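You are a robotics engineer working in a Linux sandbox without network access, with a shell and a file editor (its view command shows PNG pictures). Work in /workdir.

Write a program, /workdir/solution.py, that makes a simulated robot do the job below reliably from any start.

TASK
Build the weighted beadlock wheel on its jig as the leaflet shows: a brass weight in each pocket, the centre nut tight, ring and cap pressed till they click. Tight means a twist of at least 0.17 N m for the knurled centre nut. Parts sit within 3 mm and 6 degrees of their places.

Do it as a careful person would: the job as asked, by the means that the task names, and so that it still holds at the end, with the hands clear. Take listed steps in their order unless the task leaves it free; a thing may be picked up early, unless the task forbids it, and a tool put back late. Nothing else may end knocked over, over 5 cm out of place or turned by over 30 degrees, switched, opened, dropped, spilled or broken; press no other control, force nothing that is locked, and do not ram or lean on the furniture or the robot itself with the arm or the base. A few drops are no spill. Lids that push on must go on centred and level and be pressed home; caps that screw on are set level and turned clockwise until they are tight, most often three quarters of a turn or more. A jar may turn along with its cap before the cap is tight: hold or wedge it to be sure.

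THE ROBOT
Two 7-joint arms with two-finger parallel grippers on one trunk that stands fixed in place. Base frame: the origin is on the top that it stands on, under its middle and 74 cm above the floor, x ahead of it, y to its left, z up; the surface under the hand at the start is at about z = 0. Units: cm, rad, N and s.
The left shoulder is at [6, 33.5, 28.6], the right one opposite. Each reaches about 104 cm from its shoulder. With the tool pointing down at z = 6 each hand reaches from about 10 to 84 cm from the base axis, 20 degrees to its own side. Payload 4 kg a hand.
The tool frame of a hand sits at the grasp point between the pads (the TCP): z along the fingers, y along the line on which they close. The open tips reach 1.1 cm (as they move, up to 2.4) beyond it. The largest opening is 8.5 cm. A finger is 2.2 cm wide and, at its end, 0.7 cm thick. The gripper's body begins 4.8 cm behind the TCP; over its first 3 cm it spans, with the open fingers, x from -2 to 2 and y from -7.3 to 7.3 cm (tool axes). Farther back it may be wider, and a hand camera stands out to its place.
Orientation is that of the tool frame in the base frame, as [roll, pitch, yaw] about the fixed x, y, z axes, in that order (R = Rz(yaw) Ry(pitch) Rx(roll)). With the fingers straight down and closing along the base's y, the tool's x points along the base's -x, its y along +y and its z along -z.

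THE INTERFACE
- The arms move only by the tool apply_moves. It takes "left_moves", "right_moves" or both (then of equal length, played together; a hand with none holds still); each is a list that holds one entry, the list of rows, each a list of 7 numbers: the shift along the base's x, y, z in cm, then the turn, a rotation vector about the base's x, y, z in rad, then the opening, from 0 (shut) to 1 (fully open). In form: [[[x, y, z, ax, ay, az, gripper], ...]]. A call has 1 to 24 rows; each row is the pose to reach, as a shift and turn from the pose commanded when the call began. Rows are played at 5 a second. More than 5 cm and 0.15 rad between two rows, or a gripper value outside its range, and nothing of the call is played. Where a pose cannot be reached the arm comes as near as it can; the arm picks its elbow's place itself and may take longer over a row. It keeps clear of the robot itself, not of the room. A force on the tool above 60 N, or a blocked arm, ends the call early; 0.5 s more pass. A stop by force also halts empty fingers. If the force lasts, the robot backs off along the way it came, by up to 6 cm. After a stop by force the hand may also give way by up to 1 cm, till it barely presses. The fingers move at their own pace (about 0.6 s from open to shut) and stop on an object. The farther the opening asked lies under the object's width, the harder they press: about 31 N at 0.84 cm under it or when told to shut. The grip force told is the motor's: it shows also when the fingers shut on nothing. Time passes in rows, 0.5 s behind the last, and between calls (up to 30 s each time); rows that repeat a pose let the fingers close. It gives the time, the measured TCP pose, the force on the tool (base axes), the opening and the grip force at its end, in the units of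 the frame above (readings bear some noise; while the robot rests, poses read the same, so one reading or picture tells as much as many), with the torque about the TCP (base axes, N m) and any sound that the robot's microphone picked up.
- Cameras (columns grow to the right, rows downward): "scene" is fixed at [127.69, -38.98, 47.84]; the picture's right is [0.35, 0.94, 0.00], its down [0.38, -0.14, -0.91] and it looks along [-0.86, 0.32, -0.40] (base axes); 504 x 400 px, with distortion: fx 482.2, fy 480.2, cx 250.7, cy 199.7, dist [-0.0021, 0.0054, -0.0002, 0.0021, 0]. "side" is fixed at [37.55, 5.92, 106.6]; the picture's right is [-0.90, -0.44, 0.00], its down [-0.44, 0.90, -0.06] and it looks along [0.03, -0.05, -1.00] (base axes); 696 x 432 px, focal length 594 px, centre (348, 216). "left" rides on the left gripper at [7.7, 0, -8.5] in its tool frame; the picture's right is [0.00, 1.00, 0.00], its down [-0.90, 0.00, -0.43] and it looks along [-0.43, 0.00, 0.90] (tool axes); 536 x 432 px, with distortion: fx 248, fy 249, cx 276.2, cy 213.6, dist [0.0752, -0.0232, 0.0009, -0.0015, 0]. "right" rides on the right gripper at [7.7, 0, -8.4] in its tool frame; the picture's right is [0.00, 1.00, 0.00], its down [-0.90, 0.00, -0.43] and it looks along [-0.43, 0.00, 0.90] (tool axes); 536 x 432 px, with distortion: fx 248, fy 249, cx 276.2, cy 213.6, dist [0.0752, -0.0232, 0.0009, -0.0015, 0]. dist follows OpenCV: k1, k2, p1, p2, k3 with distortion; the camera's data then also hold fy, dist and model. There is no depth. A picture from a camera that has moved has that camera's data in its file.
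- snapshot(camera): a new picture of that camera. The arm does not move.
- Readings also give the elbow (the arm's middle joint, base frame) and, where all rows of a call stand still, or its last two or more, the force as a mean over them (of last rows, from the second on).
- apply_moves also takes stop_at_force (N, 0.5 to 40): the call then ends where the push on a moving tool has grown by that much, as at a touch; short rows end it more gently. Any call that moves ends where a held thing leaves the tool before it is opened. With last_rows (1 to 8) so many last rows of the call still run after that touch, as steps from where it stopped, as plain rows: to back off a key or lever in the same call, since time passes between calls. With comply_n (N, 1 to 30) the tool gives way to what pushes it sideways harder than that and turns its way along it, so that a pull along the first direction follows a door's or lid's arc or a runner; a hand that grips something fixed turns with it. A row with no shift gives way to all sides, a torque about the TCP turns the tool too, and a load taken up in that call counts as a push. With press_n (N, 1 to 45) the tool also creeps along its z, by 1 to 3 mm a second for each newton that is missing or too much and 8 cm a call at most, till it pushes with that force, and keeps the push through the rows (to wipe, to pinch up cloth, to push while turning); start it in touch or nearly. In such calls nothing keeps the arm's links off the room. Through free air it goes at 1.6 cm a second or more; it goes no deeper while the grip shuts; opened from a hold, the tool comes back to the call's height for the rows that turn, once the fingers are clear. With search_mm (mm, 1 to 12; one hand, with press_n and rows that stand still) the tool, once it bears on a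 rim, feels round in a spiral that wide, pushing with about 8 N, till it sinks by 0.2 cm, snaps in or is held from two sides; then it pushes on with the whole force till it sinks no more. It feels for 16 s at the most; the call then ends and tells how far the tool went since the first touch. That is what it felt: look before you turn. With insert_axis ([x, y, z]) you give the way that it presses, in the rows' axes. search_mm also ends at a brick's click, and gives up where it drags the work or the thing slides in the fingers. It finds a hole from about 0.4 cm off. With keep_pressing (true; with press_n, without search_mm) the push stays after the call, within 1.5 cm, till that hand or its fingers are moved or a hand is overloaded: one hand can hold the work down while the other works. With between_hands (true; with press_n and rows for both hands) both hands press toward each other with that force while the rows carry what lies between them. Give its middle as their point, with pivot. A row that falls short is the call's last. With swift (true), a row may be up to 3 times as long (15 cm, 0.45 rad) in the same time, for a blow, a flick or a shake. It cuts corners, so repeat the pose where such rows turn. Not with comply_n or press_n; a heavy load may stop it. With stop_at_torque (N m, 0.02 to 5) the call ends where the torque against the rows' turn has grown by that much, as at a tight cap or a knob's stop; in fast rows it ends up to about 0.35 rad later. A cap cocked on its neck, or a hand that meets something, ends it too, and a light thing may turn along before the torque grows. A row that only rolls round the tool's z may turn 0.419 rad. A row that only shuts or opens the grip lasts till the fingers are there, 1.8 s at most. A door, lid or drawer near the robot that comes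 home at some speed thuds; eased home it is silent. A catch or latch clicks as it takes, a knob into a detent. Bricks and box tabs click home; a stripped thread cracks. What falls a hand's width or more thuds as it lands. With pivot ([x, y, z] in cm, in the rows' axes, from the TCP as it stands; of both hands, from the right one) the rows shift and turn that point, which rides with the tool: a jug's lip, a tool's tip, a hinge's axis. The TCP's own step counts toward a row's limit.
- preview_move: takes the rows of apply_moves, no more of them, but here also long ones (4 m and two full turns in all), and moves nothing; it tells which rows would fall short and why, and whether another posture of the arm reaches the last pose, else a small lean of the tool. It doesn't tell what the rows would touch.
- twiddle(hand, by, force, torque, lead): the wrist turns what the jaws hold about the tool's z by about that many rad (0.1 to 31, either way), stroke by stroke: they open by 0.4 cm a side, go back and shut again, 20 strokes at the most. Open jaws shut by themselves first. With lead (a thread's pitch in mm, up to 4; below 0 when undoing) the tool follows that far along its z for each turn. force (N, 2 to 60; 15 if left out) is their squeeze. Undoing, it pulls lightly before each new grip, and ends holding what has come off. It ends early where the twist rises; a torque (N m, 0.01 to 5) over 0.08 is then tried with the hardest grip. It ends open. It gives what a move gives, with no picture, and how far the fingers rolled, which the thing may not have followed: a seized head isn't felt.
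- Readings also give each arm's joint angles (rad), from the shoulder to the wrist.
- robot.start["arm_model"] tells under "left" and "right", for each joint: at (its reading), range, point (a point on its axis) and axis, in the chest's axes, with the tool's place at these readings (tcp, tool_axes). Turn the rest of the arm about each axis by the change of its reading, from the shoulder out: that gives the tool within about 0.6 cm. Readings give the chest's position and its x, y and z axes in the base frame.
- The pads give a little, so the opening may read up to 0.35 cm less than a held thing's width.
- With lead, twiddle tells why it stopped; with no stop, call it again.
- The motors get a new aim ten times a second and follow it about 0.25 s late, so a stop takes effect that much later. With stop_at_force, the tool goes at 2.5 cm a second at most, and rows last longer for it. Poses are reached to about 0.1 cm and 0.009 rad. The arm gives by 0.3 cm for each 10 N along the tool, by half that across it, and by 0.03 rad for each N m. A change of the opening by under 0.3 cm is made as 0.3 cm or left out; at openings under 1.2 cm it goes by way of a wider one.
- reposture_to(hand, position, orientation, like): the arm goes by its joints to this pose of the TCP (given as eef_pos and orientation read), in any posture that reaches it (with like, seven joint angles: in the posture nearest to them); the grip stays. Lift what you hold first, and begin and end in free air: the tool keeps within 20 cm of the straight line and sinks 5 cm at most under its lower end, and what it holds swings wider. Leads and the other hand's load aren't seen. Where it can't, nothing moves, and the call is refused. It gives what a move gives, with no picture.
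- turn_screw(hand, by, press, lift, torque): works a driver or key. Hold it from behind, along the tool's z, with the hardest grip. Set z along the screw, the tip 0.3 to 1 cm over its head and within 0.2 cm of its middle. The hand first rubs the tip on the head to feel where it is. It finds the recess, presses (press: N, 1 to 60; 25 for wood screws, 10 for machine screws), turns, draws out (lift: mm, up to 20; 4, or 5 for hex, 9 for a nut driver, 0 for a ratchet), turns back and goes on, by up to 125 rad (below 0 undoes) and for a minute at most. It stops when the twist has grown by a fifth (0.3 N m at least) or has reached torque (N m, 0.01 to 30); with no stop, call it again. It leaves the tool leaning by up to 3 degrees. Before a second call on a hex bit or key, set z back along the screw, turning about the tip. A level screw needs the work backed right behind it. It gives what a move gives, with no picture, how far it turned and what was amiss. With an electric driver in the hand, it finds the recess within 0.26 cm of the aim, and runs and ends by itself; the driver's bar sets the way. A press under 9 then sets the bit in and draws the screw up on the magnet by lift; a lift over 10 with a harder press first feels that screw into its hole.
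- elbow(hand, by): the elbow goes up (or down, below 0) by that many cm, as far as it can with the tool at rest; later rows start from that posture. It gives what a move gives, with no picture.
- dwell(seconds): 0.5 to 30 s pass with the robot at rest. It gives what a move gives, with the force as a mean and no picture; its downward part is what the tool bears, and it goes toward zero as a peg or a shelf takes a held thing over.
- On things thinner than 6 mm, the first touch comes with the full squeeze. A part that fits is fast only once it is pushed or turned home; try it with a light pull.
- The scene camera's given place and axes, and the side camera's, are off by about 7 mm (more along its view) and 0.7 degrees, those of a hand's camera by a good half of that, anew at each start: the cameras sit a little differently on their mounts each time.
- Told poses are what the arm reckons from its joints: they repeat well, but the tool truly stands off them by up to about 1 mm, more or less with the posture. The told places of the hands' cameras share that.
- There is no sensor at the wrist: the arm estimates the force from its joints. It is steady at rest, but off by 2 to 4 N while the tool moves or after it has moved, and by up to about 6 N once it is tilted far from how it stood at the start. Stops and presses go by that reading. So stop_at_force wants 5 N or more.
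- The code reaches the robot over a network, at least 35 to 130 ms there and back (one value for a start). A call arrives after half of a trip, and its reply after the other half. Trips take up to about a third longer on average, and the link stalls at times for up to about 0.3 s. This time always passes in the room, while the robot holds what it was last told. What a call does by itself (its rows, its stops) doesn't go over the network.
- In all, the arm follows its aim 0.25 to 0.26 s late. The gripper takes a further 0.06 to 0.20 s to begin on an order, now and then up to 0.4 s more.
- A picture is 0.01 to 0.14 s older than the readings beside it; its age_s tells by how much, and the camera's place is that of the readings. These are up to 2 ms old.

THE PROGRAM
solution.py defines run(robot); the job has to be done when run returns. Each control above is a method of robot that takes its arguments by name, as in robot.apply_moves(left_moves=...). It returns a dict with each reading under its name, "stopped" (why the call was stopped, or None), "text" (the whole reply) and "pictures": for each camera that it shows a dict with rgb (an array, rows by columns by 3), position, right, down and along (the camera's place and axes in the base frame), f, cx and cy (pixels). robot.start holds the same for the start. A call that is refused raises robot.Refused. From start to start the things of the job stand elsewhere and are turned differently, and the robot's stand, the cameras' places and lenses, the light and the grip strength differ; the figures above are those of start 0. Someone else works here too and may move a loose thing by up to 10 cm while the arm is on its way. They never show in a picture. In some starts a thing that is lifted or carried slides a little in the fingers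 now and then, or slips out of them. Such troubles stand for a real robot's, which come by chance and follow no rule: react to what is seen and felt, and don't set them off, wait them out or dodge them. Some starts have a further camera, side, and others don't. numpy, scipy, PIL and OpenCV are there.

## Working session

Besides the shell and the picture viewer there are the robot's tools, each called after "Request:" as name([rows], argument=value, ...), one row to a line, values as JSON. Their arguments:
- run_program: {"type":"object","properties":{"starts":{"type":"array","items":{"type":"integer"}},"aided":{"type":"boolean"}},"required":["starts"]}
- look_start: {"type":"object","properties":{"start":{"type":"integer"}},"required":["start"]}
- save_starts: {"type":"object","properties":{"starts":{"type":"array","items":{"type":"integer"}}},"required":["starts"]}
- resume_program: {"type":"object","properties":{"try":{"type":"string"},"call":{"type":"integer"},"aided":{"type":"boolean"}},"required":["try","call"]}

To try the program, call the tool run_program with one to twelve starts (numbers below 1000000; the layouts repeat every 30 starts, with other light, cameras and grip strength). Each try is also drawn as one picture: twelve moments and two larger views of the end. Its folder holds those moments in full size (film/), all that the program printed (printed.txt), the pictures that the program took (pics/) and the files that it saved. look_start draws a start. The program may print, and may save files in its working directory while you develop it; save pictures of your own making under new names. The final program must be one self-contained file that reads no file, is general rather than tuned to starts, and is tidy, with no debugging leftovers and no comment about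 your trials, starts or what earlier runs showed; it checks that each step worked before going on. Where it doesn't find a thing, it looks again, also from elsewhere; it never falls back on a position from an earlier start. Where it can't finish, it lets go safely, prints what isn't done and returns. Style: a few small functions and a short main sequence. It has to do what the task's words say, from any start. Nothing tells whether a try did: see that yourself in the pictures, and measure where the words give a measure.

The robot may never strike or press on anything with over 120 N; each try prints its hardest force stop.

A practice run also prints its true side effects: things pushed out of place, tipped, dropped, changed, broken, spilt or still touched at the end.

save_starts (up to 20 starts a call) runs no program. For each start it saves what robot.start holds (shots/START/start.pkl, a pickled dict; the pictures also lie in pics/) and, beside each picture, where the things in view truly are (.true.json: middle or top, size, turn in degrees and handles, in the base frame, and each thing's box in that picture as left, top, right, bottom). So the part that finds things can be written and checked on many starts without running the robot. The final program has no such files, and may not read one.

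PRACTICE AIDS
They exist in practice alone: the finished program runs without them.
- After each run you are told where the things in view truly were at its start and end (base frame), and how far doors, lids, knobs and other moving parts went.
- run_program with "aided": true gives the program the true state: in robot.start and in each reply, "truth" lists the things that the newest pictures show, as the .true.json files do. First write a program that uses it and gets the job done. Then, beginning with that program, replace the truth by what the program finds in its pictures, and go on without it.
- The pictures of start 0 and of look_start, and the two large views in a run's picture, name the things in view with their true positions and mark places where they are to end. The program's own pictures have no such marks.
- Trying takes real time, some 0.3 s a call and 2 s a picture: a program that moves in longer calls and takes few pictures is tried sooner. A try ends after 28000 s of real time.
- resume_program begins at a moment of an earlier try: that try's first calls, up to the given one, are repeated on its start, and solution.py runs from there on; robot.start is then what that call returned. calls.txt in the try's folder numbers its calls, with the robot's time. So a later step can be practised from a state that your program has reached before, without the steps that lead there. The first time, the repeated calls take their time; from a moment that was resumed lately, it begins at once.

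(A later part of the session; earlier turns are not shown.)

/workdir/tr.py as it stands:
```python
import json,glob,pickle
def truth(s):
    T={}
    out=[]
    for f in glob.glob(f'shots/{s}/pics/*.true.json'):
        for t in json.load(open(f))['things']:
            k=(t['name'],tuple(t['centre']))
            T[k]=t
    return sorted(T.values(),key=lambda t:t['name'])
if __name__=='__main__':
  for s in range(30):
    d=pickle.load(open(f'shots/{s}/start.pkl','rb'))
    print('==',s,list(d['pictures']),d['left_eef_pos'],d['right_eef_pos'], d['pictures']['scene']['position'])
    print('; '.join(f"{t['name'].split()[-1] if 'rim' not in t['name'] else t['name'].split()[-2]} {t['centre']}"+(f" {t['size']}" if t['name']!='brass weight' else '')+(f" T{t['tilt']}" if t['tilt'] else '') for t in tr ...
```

```bash
cd /workdir; cat src/f_bench.py src/g_handle.py
```

```text
# ---------------------------------------------------------------- the bench

class Bench:
    """The two arms and what is known of the table."""

    def __init__(self, robot):
        self.arms = [Arm(robot, 'left'), Arm(robot, 'right')]
        self.active, self.refused = self.arms[1], robot.Refused
        self.survey, self.jig, self.scenery = None, None, robot_balls()
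        self.loose, self.built, self.fallen = [], [], []
        self.failed_grasps = []
        self.pockets, self.filled = np.arange(6) * np.pi / 3, np.zeros(6, bool)  # directions, and which hold a weight

    def other(self, arm):
        return self.arms[arm is self.arms[0]]

    def serves_jig(self, arm):
        return 27.5 < apart(arm.shoulder, self.jig) < 66

    def wanted(self, name):
        return ORDER.count(name) - sum(thing.name == name for thing in self.built)

    def missing(self):
        return [name for name in dict.fromkeys(ORDER) if self.wanted(name) > 0]

    def parking(self, arm):
        """Out to the side where the mat goes on; else a wall may be there, and the arm points ahead."""
        return arm.drawn_in(0.7 * arm.side * bool(self.survey and self.survey.shows_mat(arm.station(34, 0.8, 0))))

    def obstacles(self, arm, but=()):
        idle = self.other(arm)
        place, yaw, _ = self.parking(idle)
        joints = *links(idle, place, tool_axes(yaw))[0], place + 3 * UP
        return np.vstack([self.scenery, balls(link_points(joints), 6), balls([idle.shoulder], 6.6)]
                         + [balls_of(thing) for thing in self.loose + self.built if thing not in but])

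    def way(self, arm, *goal):
        """Poses that lead to a goal, if need be by stops with the hand upright or drawn in high; None if none do."""
        obstacles, opening = self.obstacles(arm), max(arm.opening, arm.asked)
        stops = [None, (at_height(arm.position, 14), arm.yaw, 0), arm.drawn_in(arm.outward(arm.position)),
                 arm.drawn_in(arm.outward(goal[0])), (at_height(goal[0], 14), goal[1], 0), goal]

        @cache
        def way_to(stop):
            position, yaw, tilt = stops[stop]
            if room(arm, position, tool_axes(yaw, tilt), opening, obstacles, arm.load, slack=1) > 0:
                for before in range(stop):
                    begin = way_to(before) if before else []
                    if begin is not None and (end := clear_route(arm, stops[stop], obstacles, opening, stops[before])):
                        return begin + end
        return way_to(len(stops) - 1)

    def swing(self, arm, position, yaw, tilt):
        poses = self.way(arm, position, yaw, tilt)
        if not poses:
            raise Failed(f'the {arm.hand} arm found no way to {position.round()}')
        arrived = arm.play(poses[1:])
        if arrived or np.linalg.norm(arm.position - poses[0][0]) > 5:
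            arm.trail = poses
        if not arrived:
            arm.retrace()
            raise Failed(f'the {arm.hand} arm was held up on its way')

    def park(self, arm):
        if np.linalg.norm(arm.position - self.parking(arm)[0]) > 2:
            arm.asked = 4.0
            self.swing(arm, *self.parking(arm))

    def travel(self, arm, position, yaw, tilt=0.0):
        self.park(self.other(arm))
        self.active = arm
        self.swing(arm, position, yaw, tilt)

    def overview(self, shift=0.0):
        """Views from high up, farther out only where the nearer ones show the mat."""
        views = []
        for arm in self.active, self.other(self.active):
            for radius, swing, turns in STATIONS:
                place = arm.station(radius, swing, 33)
                if len(turns) == 3 or Survey(views, heights=[0]).shows_mat(place):
                    for turn in turns:
                        self.travel(arm, place, arm.outward(place) + turn + shift)
                        views.append(arm.look())
        return views

    def take_stock(self, views):
        self.survey = Survey(views)
        if self.jig is None:
            self.jig = self.survey.candidates('jig', 1, [])[0].position
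            self.built = [Thing('jig', self.jig)]
        self.scenery = np.vstack([robot_balls(), scenery_balls(self.survey, self.jig)])
        self.loose = []
        for name in 'tyre', 'hub', 'disc', 'ring', 'cap', 'plate', 'inner rim', 'outer rim', 'nut', 'weight':
            self.loose += self.survey.candidates(name, self.wanted(name), self.loose + self.built)

    def calibrate(self, arm):
        obstacles, views = self.obstacles(arm), []
        for turn in (-2.2, -0.75, 0.75, 2.2):
            yaw = arm.outward(self.jig) + turn
            for back, aside, z in ((0, 0, 11), (6, 5 * np.sign(turn), 15)):
                places = [self.jig + tool_axes(yaw) @ [-back, -aside, -z - more] + away * heading(yaw - turn)
                          for more in (0, 3, 6, 10) for away in (0, 3, 6, 9)]
                for place in [p for p in places if room(arm, p, tool_axes(yaw), arm.opening, obstacles) > 1.5][:1]:
                    self.travel(arm, place, yaw)
                    views.append(arm.look())
        arm.mount, arm.jig, error = calibrate(arm, views, self.jig)
        if error > 0.5:
            raise Failed('the jig was not found')

    def prepare(self):
        """Surveys the table and calibrates both hand cameras on the jig."""
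        for arm in sorted(self.arms, key=lambda arm: -arm.side * arm.position[1]):
            arm.asked = 4.0
            arm.unfold()
            arm.play(arm.route(self.parking(arm), height=33))
        views = self.overview()
        self.take_stock(views)
        for arm in self.active, self.other(self.active):
            self.calibrate(arm)
        self.jig = self.built[0].position = self.active.jig
        self.take_stock([view.correct(view.arm.mount) for view in views])

    def viewpoint(self, thing, arms, turn):
        """A free pose from which a thing shows well, the wrist turned about as asked."""
        options = [(6 * abs(tilt) + 0.3 * distance + 2 * abs(t - turn) + self.bother(arm, thing),
                    arm, arm.outward(thing.position) + t, tilt, distance)
                   for arm in arms for t in np.arange(-2.4, 2.5, 0.3) for tilt in (0, -0.25, 0.25, -0.5, 0.5)
                   for distance in (6, 10, 14, 19, 25)]
        obstacles = {arm: self.obstacles(arm) for arm in arms}
        for wanted, (_, arm, yaw, tilt, distance) in product((True, False), sorted(options, key=lambda o: o[0])):
            axes = tool_axes(yaw, tilt)
            place = at_height(thing.middle, 3) - axes @ [1, 0, distance]
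            if sees(place, axes, thing, obstacles[arm]) == wanted and room(arm, place, axes, 4, obstacles[arm]) > 1.5:
                if self.way(arm, place, yaw, tilt):
                    return arm, place, yaw, tilt
        raise Failed(f'the {thing.name} is out of reach')

    def bother(self, arm, thing):
        """A cost for changing arms and for reaching over to the other arm's side."""
        return 0.5 * (arm is not self.active) + 0.1 * max(-arm.side * thing.position[1] - 12, 0)

    def close_views(self, thing):
        arm, views = self.viewpoint(thing, self.arms, 0)[0], []
        for turn in (-1.2, 1.2) if wrap(arm.yaw - arm.outward(arm.position)) < 0 else (1.2, -1.2):
            arm.asked = 4.0
            self.travel(*self.viewpoint(thing, [arm], turn))
            views.append(arm.look())
        return views

    def plausible(self, thing):
        """Any brass shape fits on the disc, so a weight there has to stand on top and fit well."""
        if thing.name == 'weight' and any(o.name == 'disc' and apart(o.position, thing.middle) < 2.8 for o in self.loose):
            return bool(thing.upright and thing.position[2] > 0.5 and thing.quality > SURE)
        return bool(thing.quality > FOUND)

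    def inspect(self, guess):
        """Looks closely at a likely place, and corrects what is known of it and of its neighbours."""
        views = self.close_views(guess)
        thing = recognise(guess, views, self.jig)
        if thing.quality < SURE and guess.name not in TOPPLING and apart(guess.position, self.jig) > 1:
            odd = recognise_odd(guess, views)
            thing = odd if odd.quality > SURE else thing
        self.loose.remove(guess)
        for i, other in enumerate(self.loose):
            if other.name == thing.name != guess.name:
                self.loose[i] = Thing(guess.name, other.position)
            elif apart(other.position, guess.position) < 6 + other.part.radius:
                better = recognise(other, views, self.jig)
                self.loose[i] = better if self.plausible(better) and better.name == other.name else other
        if not self.plausible(thing):
            return None
        self.loose.append(thing)
        if thing.name == 'disc' and not self.weights_on(thing):
            weight = sweep(Thing('weight', thing.position + 0.7 * UP), views, FLAT, (2.4, 2.4))
            weight = refine(weight, views, FLAT)
            self.loose += [weight] * self.plausible(weight)
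        return thing

    def weights_on(self, thing, margin=0.0):
        return [other for other in self.loose
                if other.name == 'weight' and apart(other.middle, thing.position) < thing.part.radius + margin]

    def awkwardness(self, thing):
        """Things by the mast and things on their sides are left till there is more room."""
        return 9 * max(16 - apart(thing.position, [0, 0]), 0) + 99 * (not thing.upright) + self.bother(self.active, thing) \
            - self.active.side * thing.position[1]

    def find(self, name):
        """A part's exact pose; where it is not at its likely places, the table is surveyed again."""
        spare, self.fallen = self.fallen, []
        for shift in (0.3, -0.3, 0.15, None):
            while (guesses := [thing for thing in self.loose if thing.name == name]) or spare:
                if not guesses:
                    self.loose.append(spare.pop(0))
                elif (thing := self.inspect(min(guesses, key=self.awkwardness))) and thing.name == name:
                    return thing
            if shift:
                self.take_stock(self.overview(shift))
                spare = self.survey.candidates(name, 2, self.loose + self.built)
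        raise Stuck(f'the {name} was not found')

# ---------------------------------------------------------------- picking up and putting down

def corner(tilt, x):
    """How far the lower corner of a leaning finger lies under the point x of its tip."""
    return 1.1 * abs(np.sin(tilt)) - x * np.sin(tilt)


def setting(name, upright_tilt):
    """The hand's tilt for setting a part down, and how many quarter turns it then lacks to be upright."""
    least, most = TOPPLING.get(name, (0, -0.7, 0.7))[1:]
    for quarters in 0, 1, -1, 2:
        tilt = wrap(upright_tilt + quarters * np.pi / 2)
        if abs(np.clip(tilt, least, most) - tilt) < (0.24 if name == 'weight' else 0.03):
            return np.clip(tilt, least, most), abs(quarters)
    raise Failed(f'the {name} cannot be set down')


@dataclass
class Grasp:
    arm: Arm
    yaw: float
    tilt: float
    offset: float  # of the part from the pads' middle
    side: int      # on which side of the fingers a part lies that is gripped by its wall
    gap: float     # by which the fingers open wider than the part

    @property
    def axes(self):
        return tool_axes(self.yaw, self.tilt)

    def is_plain(self, bench, thing):
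        """Whether the thing can go to the jig in this grip."""
        return thing.upright and not self.tilt and not self.offset and bench.serves_jig(self.arm)

    def upright_tilt(self, thing):
        """The tilt at which the hand would hold the thing upright."""
        return self.tilt - np.arctan2(thing.axis @ heading(self.yaw), thing.axis[2])

    def by_ends(self, thing):
        return abs(thing.axis @ self.axes[:, 1]) > 0.9

    def width(self, thing):
        return thing.part.height if self.by_ends(thing) else thing.part.width

    def position(self, thing):
        """Where the TCP goes so that the pads cover the thing and their lower corners stay clear."""
        part = thing.part
        if thing.upright or thing.leaning:
            tilt = self.upright_tilt(thing)
            x, depth = self.offset + 0.7 * np.clip(tilt / 0.5, -1, 1), 0
            point = thing.position + thing.axis * max(part.tip, part.floor + corner(tilt, x))
        elif self.by_ends(thing):
            point, x, depth = thing.middle, self.offset, thing.middle[2] - 0.12
        else:
            hold, xs = TOPPLING[thing.name][0], np.linspace(-0.7, 0.7, 29)
            point = thing.position + thing.axis * hold
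            tilt, quarters = setting(thing.name, self.upright_tilt(thing))
            heights = point[2] - 0.1, (hold - part.floor, part.radius - 0.1, part.height - hold - 0.1)[quarters]
            depths = np.min([(z - corner(t, xs)) / np.cos(t) for t, z in zip((self.tilt, tilt), heights)], 0)
            x, depth = xs[depths.argmax()], min(depths.max(), 0.6)
        return point - self.axes @ [x, self.side * part.wall, tip_reach(self.width(thing)) - depth]

    def hover(self, thing):
        return backed_off(self.position(thing), self.axes, 4)

    def room(self, thing, obstacles):
        """The least gap with the fingers open, shut and on their way in."""
        place, width, least = self.position(thing), self.width(thing), 3
        for position, opening in (place, width + self.gap), (place, width), (self.hover(thing), width + self.gap):
            if least > 0:
                least = min(least, room(self.arm, position, self.axes, opening, obstacles))
        return least


def hand_poses(arm, thing):
    """The ways to take a thing, as yaw, tilt, offset and cost; plain ones are cheapest."""
    direction, lean = np.arctan2(thing.axis[1], thing.axis[0]), np.arccos(np.clip(thing.axis[2], -1, 1))
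    yaws = [(arm.outward(thing.position) + turn, 0.4 * abs(turn)) for turn in np.arange(-23, 24) * 0.13]
    if thing.upright:
        ways = [(0, 0, 0)] + [(tilt, 0, 4 + 10 * abs(tilt)) for tilt in (-0.2, 0.2, -0.35, 0.35, -0.5, 0.5, 0.62)]
        ways += [(0, -0.55, 3.85), (0, 0.55, 3.85)] * (thing.name == 'weight')
    elif thing.leaning:
        return [(direction + np.pi * back + turn, (-1) ** back * share * lean, 0, 9 * abs(turn) - 5 * share)
                for back, turn, share in product((0, 1), (0, -0.25, 0.25), (1, 0.5, 0))]
    elif thing.axis[2] > -0.5:
        along = [(0, 0, 10), (1, 0, 10), (0, 0.62, 0.6), (1, -0.95, 1)] + [(1, -0.75, 0.8)] * (thing.name == 'weight')
        return [(direction + np.pi * back, tilt, 0, cost) for back, tilt, cost in along] + [
            (direction + turn, 0, offset, 14 + 1.5 * abs(offset)) for turn in (-np.pi / 2, np.pi / 2)
            for offset in (0, -0.5, 0.5, -0.9, 0.9) if thing.name != 'hub']
    else:
        ways = [(tilt, 0, 10 * (abs(tilt) < 0.6)) for tilt in (-0.95, 0.62, 0, -0.35, 0.35)]
    return [(yaw, tilt, offset, cost + more) for (yaw, cost), (tilt, offset, more) in product(yaws, ways)]


def grasps(bench, thing):
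    """All grasps of a thing with their costs; one like those that just failed is dearer."""
    for arm in bench.arms:
        base = bench.bother(arm, thing) + 4 * (not bench.serves_jig(arm))
        for (yaw, tilt, offset, cost), side in product(hand_poses(arm, thing), (1, -1) if thing.part.wall else (1,)):
            alike = [abs(np.sin(yaw - g.yaw)) < 0.2 and abs(tilt * heading(yaw) - g.tilt * heading(g.yaw)).max() < 0.15
                     and abs(offset * heading(yaw) - g.offset * heading(g.yaw)).max() < 0.2 for g in bench.failed_grasps]
            yield base + cost + 5 * sum(alike), arm, yaw, tilt, offset, side


def clear_grasps(bench, thing, dearest=np.inf, without=()):
    """The grasps that leave room, the best first; one that leaves little counts as dearer."""
    obstacles = {arm: bench.obstacles(arm, but=[thing, *without]) for arm in bench.arms}
    if thing.leaning:
        obstacles = {arm: points[points[:, 2] > REST_TOP] for arm, points in obstacles.items()}
    queue = [(cost + 2 * (1.1 - gap), i, gap, False, option) for i, (cost, *option) in enumerate(grasps(bench, thing))
             for gap in (1.1, 0.6)]
    heapify(queue)
    while queue and queue[0][0] < dearest:
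        cost, i, gap, checked, option = heappop(queue)
        grasp = Grasp(*option, gap)
        if checked:
            yield grasp
        elif (free := grasp.room(thing, obstacles[grasp.arm])) > 0.05:
            blind = not sees(grasp.hover(thing), grasp.axes, thing, obstacles[grasp.arm])
            heappush(queue, (cost + 2 * blind + 2 * max(1 - free, 0) + 20 * max(0.35 - free, 0), i, gap, True, option))


def plan_grasp(bench, thing):
    return next((grasp for grasp in islice(clear_grasps(bench, thing), 40)
                 if bench.way(grasp.arm, grasp.hover(thing), grasp.yaw, grasp.tilt)), None)


def last_look(bench, arm, thing):
    """The thing's place as the hand that hovers over it sees it."""
    if not sees(arm.position, arm.axes, thing, bench.obstacles(arm)):
        return thing
    views = [arm.look()]
    seen = refine(sweep(thing, views, FLAT, (0.25, 0.25)), views, FLAT)
    if seen.quality < 0.6 * thing.quality:
        raise Failed(f'the {thing.name} has moved')
    return seen


def pick(bench, thing, grasp):
    arm, axes, width = grasp.arm, grasp.axes, grasp.width(thing)
    arm.asked = width + grasp.gap
    bench.failed_grasps.append(grasp)
    bench.travel(arm, grasp.hover(thing), grasp.yaw, grasp.tilt)
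    seen = last_look(bench, arm, thing)
    place = grasp.position(seen)
    arm.line(backed_off(place, axes, 2), axes)
    if not arm.feel(place, axes, 0.4) and np.linalg.norm(arm.position - place) > 0.2:
        arm.back_off(5)
        raise Failed(f'the fingers met something beside the {thing.name}')
    arm.settle(place, axes)
    arm.open_to(0)
    if abs(arm.opening - width + 0.05) > 0.3:
        arm.let_go()
        arm.back_off(5)
        raise Failed(f'the fingers missed the {thing.name}')
    bench.failed_grasps.clear()
    arm.take_in(seen)
    arm.load.position[1] += grasp.side * thing.part.wall - arm.load.middle[1]
    arm.sighted = sighting(arm)
    bench.loose.remove(thing)
    away = apart(seen.middle, bench.jig)
    if not bench.wanted('tyre') and 1 < away < PARTS['tyre'].radius + thing.part.radius + 0.8:
        arm.line(arm.position + at_height((seen.middle - bench.jig) * 1.5 / away, 1), step=0.5)  # out from under the tyre
    arm.back_off(4 if grasp.tilt else 6.5)


def sighting(arm):
    """How well the load shows at each of SLIDES across the fingers."""
    return ndimage.gaussian_filter1d(match(arm.held, [arm.look()], SLIDES[:, None] * arm.axes[:, 0]), 1)


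def check_load(arm):
    """Makes sure that the load still sits in the fingers as it did when they took it."""
    scores, first = sighting(arm), SLIDES[np.argmax(arm.sighted * (abs(SLIDES) < 0.21))]
    if scores[abs(SLIDES - first) < 0.11].max() < 0.86 * scores.max():
        raise Failed(f'the {arm.load.name} has slid in the fingers')


def upright_tilt(arm):
    return np.arctan2(-arm.load.axis[0], -arm.load.axis[2])


def free_spots(bench, radius, shun):
    """Places on the bare mat that an arm which serves the jig reaches from above, the nearest first."""
    spots = GRID[::8, ::8][clearing(bench.survey.mat & bench.survey.table)[::8, ::8] > radius + 2.5]
    spots = spots[apart(spots, bench.jig) > radius + 9]
    for thing in bench.loose:
        spots = spots[apart(spots, thing.middle) > radius + max(thing.part.radius, thing.part.height / 2) + 3]
    for place in shun:
        spots = spots[apart(spots, place) > radius + 10]
    reach = [apart(spots, arm.shoulder) for arm in bench.arms if bench.serves_jig(arm)]
    spots = spots[np.any([(r > 28 + radius) & (r < 66) for r in reach], 0) & (spots[:, 0] > 15)]
    return spots[np.argsort(apart(spots, bench.active.position) + apart(spots, bench.jig))]


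def plan_put_down(bench, arm, shun):
    """A free place and a pose of the hand that sets the load down there, as nearly upright as may be."""
    load, obstacles = arm.load, bench.obstacles(arm)
    tilt, quarters = (0, 1) if abs(load.axis[1]) > 0.9 else setting(load.name, upright_tilt(arm))
    for spot, turn in product(free_spots(bench, load.part.radius, shun), sorted(np.arange(-2.4, 2.5, 0.4), key=abs)):
        yaw = arm.outward(spot) + turn
        axes = tool_axes(yaw, tilt)
        thing = Thing(load.name, spot, axes @ load.axis)
        thing.position = spot - UP * balls_of(thing)[:, 2].min()
        place = thing.position - axes @ load.position
        if all(room(arm, place + z * UP, axes, arm.opening + 1, obstacles) > 1.5 for z in (0, 5)):
            thing = thing if quarters else Thing(load.name, spot)
            if any(clear_grasps(bench, thing, 9 if quarters else 3.5)) and bench.way(arm, place + 5 * UP, yaw, tilt):
                return thing, place, yaw, tilt
    raise Failed(f'there is no free place for the {load.name}')


def put_down(bench, arm, shun=()):
    thing, place, yaw, tilt = plan_put_down(bench, arm, shun)
    bench.travel(arm, place + 5 * UP, yaw, tilt)
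    for z, step in (1.2, 0.4), (-0.6, 0.15), (-0.6, 0.15):
        if arm.position[2] > place[2] + 0.15:
            arm.feel(place + z * UP, tool_axes(yaw, tilt), step)
    arm.let_go()
    bench.loose.append(thing)
    arm.line(place + 5 * UP, step=2)


def fetch(bench, name):
    """Takes a part upright in a plain grip; one that allows no such grip is first moved to a free place."""
    for _ in range(8):
        thing = bench.find(name)
        grasp = None if name == 'disc' and bench.weights_on(thing) else plan_grasp(bench, thing)
        if grasp is None:
            make_room(bench, thing)
            continue
        pick(bench, thing, grasp)
        if grasp.is_plain(bench, thing):
            return grasp.arm
        put_down(bench, grasp.arm)
    raise Failed(f'the {name} could not be brought into a good grip')


def make_room(bench, thing):
    """Moves a loose thing away that keeps the fingers from another."""
    near = [other for other in bench.loose if other is not thing and apart(other.position, thing.position) < 16]
    near.sort(key=lambda other: apart(other.position, thing.position) - other.part.radius)
    if not (any(clear_grasps(bench, thing, without=near)) and any(move_aside(bench, other) for other in near)):
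        raise Failed(f'the {thing.name} cannot be gripped where it is')


def move_aside(bench, guess):
    """Tells whether the place is clear now."""
    thing = bench.inspect(guess) if guess in bench.loose else None
    grasp = thing and plan_grasp(bench, thing)
    if grasp:
        pick(bench, thing, grasp)
        put_down(bench, grasp.arm, shun=[thing.position])
    return bool(grasp or not thing)
```

```bash
cd /workdir; cat src/h_build.py; cat dev_hook.py t_state.py
```

```text
# ---------------------------------------------------------------- building

def probes():
    """Aims round a point, the nearest first."""
    rings = [radius * heading(np.arange(count) * 2 * np.pi / count * stride)
             for radius, count, stride in ((0, 2, 1), (0.12, 7, 3), (0.23, 11, 4), (0.34, 13, 5))]
    return np.vstack(rings)


def bring_over(bench, arm, target, yaws):
    """Carries the load upright to stand just over a point; gives the tool's axes there."""
    obstacles, tilt = bench.obstacles(arm), upright_tilt(arm)
    hover = at_height(target, max(target[2] + 1.5, SHAFT_TOP + 0.8 - arm.load.part.tip))

    def pose(point, yaw):
        return point - tool_axes(yaw, tilt) @ arm.load.position, tool_axes(yaw, tilt)
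    yaw = max(yaws, key=lambda yaw: min(room(arm, *pose(hover, yaw), arm.opening + 1, obstacles), 0.3))
    bench.travel(arm, pose(hover, yaw)[0], yaw, tilt)
    check_load(arm)
    if any(arm.feel(*pose(target, yaw), 0.4) for _ in range(3)):
        arm.settle(*pose(target, yaw))
        return tool_axes(yaw, tilt)
    raise Failed(f'something was in the way of the {arm.load.name}')


def lower(arm, target, axes, slack=0.15):
    """Lowers the load to a point; where it is held up, it taps round for the opening."""
    for i, probe in enumerate(probes()):
        place = target + probe - axes @ arm.load.position
        if i:
            arm.line(at_height(place, arm.position[2] + 0.3), axes)
        arm.feel(place - 0.1 * UP, axes, 0.2)
        if arm.over(target) < slack:
            return
    raise Failed(f'the {arm.load.name} did not go down to its seat')


def release(bench, arm, gap=0.9):
    bench.built.append(arm.held)
    arm.let_go(gap)
    arm.rise_to(15)


def round_yaws(arm):
    return arm.outward(arm.jig) + np.array([0, 0.8, -0.8, 1.6, -1.6])


def set_on(bench, arm):
    """Threads the load over the shaft and down to its seat."""
    axes = bring_over(bench, arm, at_height(arm.jig, SHAFT_TOP + 0.45), round_yaws(arm))
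    lower(arm, at_height(arm.jig, arm.load.part.seat), axes)
    if arm.feel(arm.position - 1.2 * UP, axes, 0.15):
        raise Stuck(f'nothing on the jig bears the {arm.load.name}')


def fit_plain(bench, arm):
    set_on(bench, arm)
    release(bench, arm)


def fit_hub(bench, arm):
    """Turns the hub on the socket under a light push till its hex foot drops in."""
    seat = at_height(arm.jig, arm.load.part.seat)
    axes = bring_over(bench, arm, seat + 1.3 * UP, round_yaws(arm))
    for i, probe in enumerate(probes()[1:9]):
        arm.settle(seat + probe + 1.2 * UP - axes @ arm.load.position, axes)
        arm.feel(seat + probe + 0.3 * UP - axes @ arm.load.position, axes, 0.1)
        if arm.over(seat) > 0.5:
            turns = Rotation.from_rotvec(np.linspace(0.05, 1.2, 23)[:, None] * UP * (-1) ** i).as_matrix() @ axes
            arm.play([(at_height(seat + probe - turned @ arm.load.position, arm.position[2]), turned)
                      for turned in turns], press_n=10, stop_at_torque=0.3)
            axes = tool_axes(arm.yaw, upright_tilt(arm))
        if 0.15 < arm.over(seat) < 0.6:
            arm.press(10)
        if arm.over(seat) < 0.25:
            return release(bench, arm)
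    raise Failed('the hub did not go into its socket')


def pocket(arm, angle, z):
    return at_height(arm.jig, z) + 1.55 * heading(angle)


def look_down(bench, arm, z=13):
    """A view from straight over the jig."""
    obstacles = bench.obstacles(arm)
    for yaw in sorted(arm.outward(arm.jig) + np.arange(-2.4, 2.5, 0.2), key=lambda yaw: abs(wrap(yaw - arm.yaw))):
        place = at_height(arm.jig, z) - 7.7 * heading(yaw)
        if room(arm, place, tool_axes(yaw), arm.opening, obstacles) > 1.5:
            bench.travel(arm, place, yaw)
            return arm.look()
    raise Failed('the jig cannot be seen from above')


def read_pockets(bench, arm):
    """Finds how the inner rim is turned and which of its pockets hold a weight."""
    view = look_down(bench, arm)
    edge, _ = circle(0.55, 0, 0.1)
    angles = bench.pockets + np.linspace(-np.pi / 6, np.pi / 6, 121)[:, None]
    strengths = []
    for z in (5.8, 6.6):
        centres = pocket(arm, angles, z)[:, :, None]
        pixels = view.project(centres + edge)
        normals = pixels - view.project(centres)
        strength = contrast(view, pixels, normals / np.linalg.norm(normals, axis=-1, keepdims=True))
        strengths.append((strength / (strength + 3 * EDGE)).mean(-1))
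    bench.pockets = angles[ndimage.gaussian_filter1d(np.max(strengths, 0).mean(1), 2).argmax()]
    tops = view.project(pocket(arm, bench.pockets, 6.6)[:, None] + 0.7 * edge)
    brass, glare = (view.sample(view.colours[colour], tops).mean(1) for colour in ('brass', 'glare'))
    bench.filled = brass + glare * bench.filled > 0.3
    bench.built = [thing for thing in bench.built if thing.name != 'weight']
    bench.built += [Thing('weight', pocket(arm, angle, 4.4)) for angle in bench.pockets[bench.filled]]


def fit_inner_rim(bench, arm):
    fit_plain(bench, arm)
    read_pockets(bench, arm)


def fit_weight(bench, arm):
    """Sets a weight part way into an empty pocket, the fingers to either side of the shaft, and lets it drop."""
    index = bench.filled.argmin()
    angle = bench.pockets[index]
    axes = bring_over(bench, arm, pocket(arm, angle, 6.25), [angle, angle + np.pi])
    lower(arm, pocket(arm, angle, 5.35), axes, slack=0.22)
    release(bench, arm, 0.6)
    bench.filled[index] = True
    read_pockets(bench, arm)
    if not bench.filled[index]:
        raise Dropped('a weight did not stay in its pocket')


def fit_ring(bench, arm):
    """Lays the ring on and presses it home with the fingertips."""
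    clicks = arm.clicks
    fit_plain(bench, arm)
    arm.open_to(4.5)
    for turn, force in ((0, 22), (1.5, 28), (-0.8, 35), (0.7, 42)):
        axes = tool_axes(arm.outward(arm.jig) + turn)
        arm.line(at_height(arm.jig, 12.4), axes)
        arm.feel(at_height(arm.jig, 10.9), axes, 0.15)
        arm.press(force, rows=10)
        arm.rise_to(14)
        if arm.clicks > clicks:
            return
    bench.built.pop()
    raise Stuck('the ring did not click')


def fit_nut(bench, arm):
    """Runs the nut down its thread, then tightens it twice over."""
    set_on(bench, arm)
    nut, lowest, arm.load, tight = arm.held, arm.position[2] - 0.75, None, 0
    for _ in range(9):
        arm.reading = arm.robot.twiddle(hand=arm.hand, by=12.5, lead=1.25, force=15, torque=0.25 + 0.04 * tight)
        tight, gone = tight + arm.told('rose to the torque'), arm.told('nothing')
        arm.open_to(3.6)
        if gone or tight == 2:
            break
        arm.line(at_height(arm.jig, max(arm.position[2], lowest)), tool_axes(arm.yaw))
    arm.rise_to(15)
    if not tight:
        raise Dropped('the nut fell off the shaft') if gone else Stuck('the nut did not come tight')
    bench.built.append(nut)


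def fit_cap(bench, arm):
    seat, clicks = at_height(arm.jig, arm.load.part.seat), arm.clicks
    axes = bring_over(bench, arm, seat + 0.8 * UP, round_yaws(arm))
    for i, probe in enumerate(probes()[1:9]):
        place = seat + probe - axes @ arm.load.position
        arm.settle(place + 0.7 * UP, axes)
        arm.feel(place - 0.3 * UP, axes, 0.15)
        arm.press(min(16 + 4 * i, 32))
        if arm.clicks > clicks:
            return release(bench, arm)
    raise Failed('the cap did not click')


FITTING = {'hub': fit_hub, 'inner rim': fit_inner_rim, 'weight': fit_weight,
           'ring': fit_ring, 'nut': fit_nut, 'cap': fit_cap}


def clear_jig(bench):
    while weights := bench.weights_on(bench.built[0], margin=0.3):
        if not move_aside(bench, weights[0]):
            make_room(bench, bench.loose[-1])


def build(bench, name):
    if bench.wanted(name):
        FITTING.get(name, fit_plain)(bench, fetch(bench, name))


def look_on_jig(bench, arm, name):
    """A part that fell by the jig may have landed in its place."""
    arm.rise_to(15)
    if name == 'weight':
        read_pockets(bench, arm)
    else:
        bench.fallen = [Thing(name, at_height(bench.jig, PARTS[name].seat))]


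def recover(bench, trouble):
    """After a step that failed: puts down what a hand holds, and looks for what fell."""
    arm = bench.active
    if arm.load:
        arm.rise_to(arm.position[2] + SHAFT_TOP + 1 - arm.held.position[2])
        put_down(bench, arm)
    if isinstance(trouble, Dropped) and apart(arm.position, bench.jig) < 9:
        look_on_jig(bench, arm, bench.missing()[0])
    if not bench.way(arm, *bench.parking(arm)):
        arm.retrace()
    if isinstance(trouble, Dropped):
        arm.rise_to(15)
        bench.take_stock(bench.overview())


def persist(bench, step, *arguments):
    trouble = None
    for _ in range(7):
        try:
            if trouble:
                print(f'Trying again, as {trouble}.')
                recover(bench, trouble)
            return step(bench, *arguments)
        except (Failed, bench.refused) as failure:
            trouble = failure
    raise Stuck(trouble)


def withdraw(bench):
    """Empties the hands and takes them clear of the work."""
    for arm in bench.active, bench.other(bench.active):
        with suppress(Failed, bench.refused):
            if arm.load:
                recover(bench, None)
        with suppress(Failed, bench.refused):
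            if arm.load:
                arm.feel(at_height(arm.position, 2), step=0.4)
                arm.let_go()
            arm.rise_to(15)
            bench.park(arm)


def run(robot):
    bench = Bench(robot)
    try:
        persist(bench, Bench.prepare)
        persist(bench, clear_jig)
        while missing := bench.missing():
            persist(bench, build, missing[0])
        print('The wheel is built.')
    except (Stuck, robot.Refused) as trouble:
        print(f'Stopped, as {trouble}. Not done: {", ".join(bench.missing())}.')
    withdraw(bench)

import sys,pickle,traceback,time
NM={'hex hub':'hub','brass disc':'disc','inner rim':'inner rim','trail tyre':'tyre','retaining plate':'plate','spoked outer rim':'outer rim','brass weight':'weight','beadlock ring':'ring','knurled centre nut':'nut','hub cap':'cap','leaflet':'leaflet','weight block':'block','ring rest':'rest'}
LOG=[]; TAG=['']; ST=dict(t=0,calls=0,truth=None,bench=None)
_print=print
def print(*a): _print(f"[{ST['t']:.0f}s c{ST['calls']} v{len(LOG)}]",*a)
def _look(self):
    r=self.robot.snapshot(camera=self.hand); p=dict(r['pictures'][self.hand]); v=View(p,self); ST['truth']=r.get('truth')
    LOG.append(dict(tag=TAG[0],hand=self.hand,jpg=cv2.imencode('.png',p['rgb'])[1],pic={k:x for k,x in p.items() if k!='rgb'},pose=v.hand,truth=r.get('truth'),time=ST['t'],load=self.load and (self.load.name,self.load.position.copy(),self.load.axis.copy())))
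    return v
Arm.look=_look
STD=('time_s','stops so far','left_','right_','chest','left joints allow','right joints allow')
class Timed:
    def __init__(s,r): s._r=r; s.start=r.start; s.Refused=r.Refused; s.t0=time.time()
    def __getattr__(s,n):
        f=getattr(s._r,n)
        def g(**k):
            ST['calls']+=1; r=f(**k); ST['t']=r.get('time_s',ST['t'])
            if n!='snapshot':
                h=k.get('hand') or ('left' if 'left_moves' in k else 'right')
                ex=[l.replace('the force on the tool changed by as much as was asked','F').replace('stopped in ','').replace(' (right hand)','').replace(' (left hand)','').replace('tool went since the first touch','went').split('; the commanded pose')[0][:230] for l in r['text'].split('\n') if l and not l.startswith(STD)]
                if ex or 'press_n' in k: print('    ~',n if n!='apply_moves' else '',h[0],{a:b for a,b in k.items() if not a.endswith('moves') and a not in('hand','stop_at_force')} or '',r[h+'_eef_pos'],'F',r[h+'_wrist_force'],ex,r[h+'_joint angles'] if 'reach' in r['text'] else '')
                q=r[h+'_joint angles']
                if q[1]<0.0 or abs(q[0])>1.7: print('    ~ POSTURE',h,q,r[h+'_eef_pos'])
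            return r
        return g
def terr(t):
    if not ST['truth'] or t is None: return ''
    c=[x for x in ST['truth'] if NM[x['name']]==t.name]
    if not c: return 'notruth'
    x=min(c,key=lambda x:np.linalg.norm(x['centre']-t.middle)); return f"err{t.middle-x['centre']}"+(f" T{x['tilt']}" if x['tilt'] else '')
def sh(t): return 'None' if t is None else f"{t.name}{t.position}"+('' if t.axis[2]>.999 else f" ax{t.axis}")+f" q{t.quality:.2f}"
def hook(owner,name,before=None,after=None,tag=None):
    f=owner[name] if isinstance(owner,dict) else getattr(owner,name)
    def g(*a,**k):
        old=TAG[0]
        if tag: TAG[0]=tag(*a)
        if before: print(before(*a))
        try: r=f(*a,**k)
        finally: TAG[0]=old
        if after: print(after(r,*a))
        return r
    if isinstance(owner,dict): owner[name]=g
    else: setattr(owner,name,g)
G=globals()
hook(Bench,'overview',tag=lambda *a:'survey' if not LOG else f'survey{len(LOG)}')
hook(Bench,'take_stock',after=lambda r,b,v:'stock '+' '.join(f"{t.name}{t.position[:2].round()}{t.quality:.2f}" for t in b.loose))
hook(Bench,'calibrate',tag=lambda *a:'cal',after=lambda r,b,a:f"cal {a.hand} {a.mount*[1,1,1,57,57,57]} {a.jig}")
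hook(Bench,'inspect',tag=lambda b,g:f'close {g.name} {len(LOG)} {g.position[0]:.2f} {g.position[1]:.2f} {g.position[2]:.2f}',after=lambda r,b,g:f"  inspect {g.name}{g.position[:2]} -> {sh(r)} {terr(r)}")
hook(G,'pick',tag=lambda b,t,g:f'hover {t.name}',after=lambda r,b,t,g:f"  picked {g.arm.hand} rel{wrap(g.yaw-g.arm.outward(t.position)):.1f} tilt{g.tilt} off{g.offset} gap{g.gap} o{g.arm.opening} load {sh(g.arm.load)}")
hook(G,'sighting',tag=lambda a:f'inhand {a.load.name}',after=lambda r,a:f"  sight {SLIDES[r.argmax()]:.2f} q{r.max():.2f} {terr(a.held)} o{a.opening}")
hook(G,'put_down',after=lambda r,b,a,*k:f"  put down {sh(b.loose[-1])}")
hook(G,'lower',after=lambda r,a,t,*k:f"  lower {a.held.position-t}")
hook(G,'read_pockets',tag=lambda *a:'pockets',after=lambda r,b,a:f"  pockets phase {np.degrees(b.pockets[0]):.1f} filled {b.filled*1} true "+str([x['yaw']%60 for x in ST['truth'] or [] if x['name']=='inner rim']))
_init=Bench.__init__
def _i(s,r): _init(s,r); ST['bench']=s
Bench.__init__=_i
_run=run
def run(robot):
    sys.stdout=open('log.txt','w',buffering=1); np.set_printoptions(precision=2,suppress=True,linewidth=200)
    r=Timed(robot)
    try: _run(r)
    except Exception: print(traceback.format_exc())
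    b=ST['bench']; pickle.dump(dict(views=LOG,checks=CHECKS,mount={a.hand:a.mount for a in b.arms},jig={a.hand:a.jig for a in b.arms}),open('views.pkl','wb'))
    if b.survey: S=b.survey; np.savez_compressed('map.npz',mat=S.mat,tall=S.tall,table=S.table,wood=S.wood)
    print('wall',round(time.time()-r.t0),'cpu',round(time.process_time()),'MB',__import__('resource').getrusage(0).ru_maxrss//1024)
CHECKS={}
def _chk(b,n):
    L=lambda T:[(t.name,t.position.tolist(),t.axis.tolist(),float(t.quality)) for t in T]
    CHECKS[ST['calls']]=dict(loose=L(b.loose),built=L(b.built),pockets=b.pockets.tolist(),filled=b.filled.tolist(),active=b.arms.index(b.active))
    return f'== {n}'
hook(G,'build',before=_chk)
exec(open('dev.py').read())
def state(d,call):
    R=Run(d); B=R.B
    M=dict(np.load(d+'/map.npz')); B.survey=Survey.__new__(Survey); Survey.wood=property(lambda s:M['wood']); B.survey.__dict__.update({k:M[k] for k in('mat','tall','table')})
    B.jig=B.arms[0].jig; B.scenery=np.vstack([robot_balls(),scenery_balls(B.survey,B.jig)])
    C=R.D['checks'][call]; mk=lambda L:[Thing(n,np.array(p),np.array(a),q) for n,p,a,q in L]
    B.loose,B.built=mk(C['loose']),mk(C['built'])
    for a in B.arms: p,y,t=B.parking(a); put(a,p,tool_axes(y),4); a.asked=4
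    return R,B
```

```bash
cd /workdir; cat dev.py; for s in 218 229 230 217 212; do echo == $s; grep -E "INJECT|true odd|Trying|Stopped" runs/033_start$s/log.txt | cut -c1-200; done
```

```text
import pickle,glob,sys,time,types,numpy as np,cv2
from tr import truth
np.set_printoptions(precision=2,suppress=True,linewidth=200)
for f in sorted(glob.glob('src/*.py')): exec(compile(open(f).read(),f,'exec'))
NM={'hex hub':'hub','brass disc':'disc','inner rim':'inner rim','trail tyre':'tyre','retaining plate':'plate','spoked outer rim':'outer rim','brass weight':'weight','beadlock ring':'ring','knurled centre nut':'nut','hub cap':'cap','leaflet':'leaflet','weight block':'block','ring rest':'rest'}
def put(arm,pos,axes,opening):
    h=arm.hand; arm.reading={h+'_eef_pos':list(pos),h+'_orientation':list(Rotation.from_matrix(axes).as_euler('xyz')),h+'_opening':opening,h+'_joint angles':[0]*7,'text':''}
    arm.reading[h+'_joint angles'][6]=-arm.side*wrap(arm.yaw-arm.outward(pos-31*axes[:,2]))
def fake_bench():
    return Bench(types.SimpleNamespace(Refused=KeyError,start={'left_opening':4,'right_opening':4}))
class Run:
    def __init__(s,d):
        s.D=pickle.load(open(d+'/views.pkl','rb')); s.B=fake_bench(); s.A={a.hand:a for a in s.B.arms}; s.L=s.D['views']
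        for h,a in s.A.items(): a.mount=s.D['mount'][h]; a.jig=s.D['jig'][h]
        s.T=[(NM[t['name']],np.array(t['centre']),t) for t in truth(int(d.split('start')[-1])%30)]
    def view(s,i):
        e=s.L[i]; a=s.A[e['hand']]; put(a,*e['pose']); v=View(dict(e['pic'],rgb=cv2.imdecode(e['jpg'],1)),a); v.truth=e['truth']; v.tag=e['tag']; v.index=i; return v
    def views(s,tag): return [s.view(i) for i,e in enumerate(s.L) if e['tag']==tag]
    def tags(s): return list(dict.fromkeys(e['tag'] for e in s.L))
def draw(view,things,zoom=4,half=45,centre=None,raw=False):
    c=view.project(things[0].middle if centre is None else centre); M=np.array([[zoom,0,zoom*(half-c[0])],[0,zoom,zoom*(half-c[1])]],float)
    im=cv2.warpAffine(np.clip(255*(view.rgb/255.)**0.75,0,255).astype(np.uint8),M,(int(2*half*zoom),)*2,flags=cv2.INTER_CUBIC)[:,:,::-1].copy()
    for t in ([] if raw else things):
        for u in view.project(t.position+outline(t,view)[0]):
            p=((u-c+half)*zoom).round().astype(int)
            if (p>=0).all() and (p<im.shape[0]-1).all(): im[p[1]:p[1]+2,p[0]:p[0]+2]=(255,0,255)
    return im
def sheet(ims,n,f='pics/a.png'):
    ims=list(ims)+[ims[0]*0]*(-len(ims)%n); cv2.imwrite(f,np.vstack([np.hstack(ims[i:i+n]) for i in range(0,len(ims),n)]))
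== 218
[95s c42 v16]    true odd: []
[158s c79 v32]    true odd: []
[668s c386 v104]    true odd: []
[831s c488 v118] INJECT plate [25.98 35.75  7.59] d 26
[831s c488 v118] Trying again, as the plate was let go.
[913s c526 v134]    true odd: []
[1161s c675 v162] INJECT nut [30.53  9.91 14.53] d 0
[1161s c675 v162] Trying again, as the nut was let go.
[1238s c712 v178]    true odd: []
[1278s c731 v183] Trying again, as the fingers missed the nut.
[1298s c745 v186] Trying again, as the fingers missed the nut.
[1316s c759 v189] Trying again, as the fingers missed the nut.
[1335s c773 v192] Trying again, as the fingers missed the nut.
[1353s c786 v195] Trying again, as the fingers missed the nut.
[1434s c826 v213]    true odd: []
[1548s c877 v235]    true odd: []
[1667s c929 v257]    true odd: []
[1689s c941 v263] Stopped, as the nut was not found. Not done: nut, cap.
== 229
[89s c41 v16]    true odd: []
[152s c78 v32]    true odd: []
[176s c92 v36] INJECT hub [25.7  -1.69 11.95] d 5
[176s c92 v36] Trying again, as the hub was let go.
[249s c129 v52]    true odd: [('hub', [24.4, -6.9, 0.9], 97)]
[404s c220 v72] INJECT inner rim [ 15.37 -15.37   9.38] d 22
[404s c220 v72] Trying again, as the inner rim was let go.
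[479s c257 v88]    true odd: []
[525s c279 v94] INJECT inner rim [30.42  0.02 14.77] d 0
[525s c279 v94] Trying again, as the inner rim was let go.
[598s c315 v110]    true odd: []
[881s c496 v148] Trying again, as the weight slipped out of the fingers.
[954s c532 v164]    true odd: []
[994s c550 v169] Trying again, as the weight has slid in the fingers.
[1140s c651 v190] INJECT tyre [39.35 15.12 16.12] d 17
[1140s c651 v190] Trying again, as the tyre was let go.
[1215s c687 v206]    true odd: []
[1283s c729 v215] INJECT outer rim [32.73 -8.84  9.98] d 9
[1283s c729 v215] Trying again, as the outer rim was let go.
[1356s c766 v231]    true odd: []
[1465s c838 v245] INJECT nut [ 38.63 -14.21  11.98] d 16
[1465s c838 v245] Trying again, as the nut was let go.
[1540s c875 v261]    true odd: []
[1809s c929 v270] INJECT cap [30.36  0.02 15.2 ] d 0
[1809s c929 v270] Trying again, as the cap was let go.
[1882s c965 v286]    true odd: [('cap', [34.2, -9.7, 0.6], 180)]
[1956s c1004 v294] INJECT cap [ 18.17 -19.71   6.81] d 23
[1956s c1004 v294] Trying again, as the cap was let go.
[2032s c1041 v310]    true odd: [('cap', [17.2, -18.7, 0.6], 180)]
[2216s c1126 v326] INJECT cap [30.44  0.01 15.17] d 0
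[2216s c1126 v326] Trying again, as the cap was let go.
[2289s c1162 v342]    true odd: [('cap', [32.0, -3.8, 9.3], 90)]
[2387s c1208 v362]    true odd: [('cap', [32.0, -3.8, 9.3], 90)]
[2474s c1249 v380]    true odd: [('cap', [32.0, -3.8, 9.3], 90)]
[2568s c1292 v398]    true odd: [('cap', [32.0, -3.8, 9.3], 90)]
[2583s c1297 v400] Stopped, as the cap was not found. Not done: cap.
== 230
[89s c41 v16]    true odd: []
[153s c78 v32]    true odd: []
[467s c285 v63] Trying again, as the weight did not go down to its seat.
[820s c535 v112] INJECT tyre [38.24 35.29 11.71] d 36
[820s c535 v112] Trying again, as the tyre was let go.
[894s c572 v128]    true odd: []
[958s c611 v137] INJECT outer rim [16.42 -2.74 10.11] d 14
[958s c611 v137] Trying again, as the outer rim was let go.
[1034s c649 v153]    true odd: []
[1091s c687 v162] INJECT ring [31.99 -0.86 13.57] d 2
[1091s c687 v162] Trying again, as the ring was let go.
[1164s c724 v178]    true odd: [('ring', [38.5, -5.9, 1.5], 153)]
[1196s c740 v181] Trying again, as the fingers missed the ring.
[1203s c744 v183] Trying again, as the ring cannot be gripped where it is.
[1214s c748 v185] Trying again, as the ring cannot be gripped where it is.
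[1222s c752 v187] Trying again, as the ring cannot be gripped where it is.
[1230s c756 v189] Trying again, as the ring cannot be gripped where it is.
[1239s c760 v191] Stopped, as the ring cannot be gripped where it is. Not done: ring, nut, cap.
== 217
[87s c41 v16]    true odd: []
[150s c78 v32]    true odd: []
[298s c167 v50] Trying again, as the inner rim slipped out of the fingers.
[371s c204 v66]    true odd: []
[647s c399 v108] INJECT weight [18.35 -2.17 14.97] d 4
[647s c399 v108] Trying again, as the weight was let go.
[723s c438 v125]    true odd: [('weight', [15.1, 1.2, 0.6], 90)]
[798s c477 v133] INJECT weight [15.   -1.7  11.98] d 6
[798s c477 v133] Trying again, as the weight was let go.
[874s c517 v150]    true odd: [('weight', [26.9, 3.4, 0.5], 90), ('weight', [11.0, 1.4, 0.6], 90)]
[903s c533 v154] Trying again, as the weight slipped out of the fingers.
[985s c574 v171]    true odd: [('weight', [30.5, -6.3, 0.6], 90), ('weight', [11.0, 1.4, 0.6], 90)]
[1079s c631 v183] INJECT weight [30.4   1.66 14.91] d 12
[1079s c631 v183] Trying again, as the weight was let go.
[1153s c668 v199]    true odd: [('weight', [31.1, -1.3, 0.6], 90), ('weight', [35.2, 6.3, 0.6], 90)]
[1371s c779 v221] Trying again, as the weight slipped out of the fingers.
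[1444s c816 v237]    true odd: [('weight', [28.1, 9.4, 0.6], 90)]
[1744s c1006 v276] INJECT tyre [31.36  8.25 16.16] d 17
[1744s c1006 v276] Trying again, as the tyre was let go.
[1817s c1042 v292]    true odd: []
[1933s c1106 v305] Trying again, as the outer rim slipped out of the fingers.
[2009s c1143 v321]    true odd: []
[2072s c1181 v329] Trying again, as the fingers missed the ring.
[2096s c1195 v332] Trying again, as the fingers missed the ring.
[2179s c1236 v350]    true odd: [('ring', [26.2, -22.1, 1.7], 33)]
[2218s c1252 v353] Trying again, as the fingers missed the ring.
[2227s c1256 v355] Trying again, as the ring cannot be gripped where it is.
[2254s c1270 v358] Trying again, as the fingers missed the ring.
[2268s c1279 v361] Trying again, as the fingers met something beside the ring.
[2295s c1294 v364] Stopped, as the fingers missed the ring. Not done: ring, nut, cap.
== 212
[88s c41 v16]    true odd: []
[150s c78 v32]    true odd: []
[287s c155 v48] INJECT inner rim [16.97 23.78  7.08] d 21
[287s c155 v48] Trying again, as the inner rim was let go.
[361s c192 v64]    true odd: []
[479s c259 v80] INJECT weight [27.96 -3.23 11.62] d 9
[479s c259 v80] Trying again, as the weight was let go.
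[554s c299 v97]    true odd: [('weight', [20.2, -4.7, 0.6], 90)]
[604s c332 v105] INJECT weight [28.24  6.55 12.95] d 3
[604s c332 v105] Trying again, as the weight was let go.
[680s c372 v122]    true odd: [('weight', [20.2, -4.7, 0.6], 90), ('weight', [27.8, 11.3, 0.6], 90)]
[788s c439 v136] INJECT weight [22.24  5.74 12.65] d 3
[788s c439 v136] Trying again, as the weight was let go.
[862s c479 v153]    true odd: [('weight', [9.4, 1.8, 0.6], 90), ('weight', [27.0, 4.5, 5.5], 180), ('weight', [27.8, 11.3, 0.6], 90)]
[905s c507 v158] Trying again, as the left arm was held up on its way.
[1014s c570 v172] INJECT weight [23.91  5.47 13.14] d 2
[1014s c570 v172] Trying again, as the weight was let go.
[1096s c611 v189]    true odd: [('weight', [9.4, 1.8, 0.6], 90), ('weight', [27.0, 4.6, 5.5], 180), ('weight', [26.1, 5.7, 7.7], 178)]
[1136s c633 v195] INJECT weight [37.8   7.8  14.96] d 13
[1136s c633 v195] Trying again, as the weight was let go.
[1210s c669 v211]    true odd: [('weight', [47.0, 6.9, 1.1], 180), ('weight', [9.4, 1.8, 0.6], 90), ('weight', [27.0, 4.6, 5.5], 180), ('weight', [26.1, 5.7, 7.7], 178)]
[1235s c679 v215] Trying again, as the weight cannot be gripped where it is.
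[1247s c684 v217] Trying again, as the weight cannot be gripped where it is.
[1257s c689 v219] Trying again, as the weight cannot be gripped where it is.
[1268s c694 v221] Trying again, as the weight cannot be gripped where it is.
[1279s c699 v223] Stopped, as the weight cannot be gripped where it is. Not done: weight, plate, tyre, outer rim, ring, nut, cap.
```

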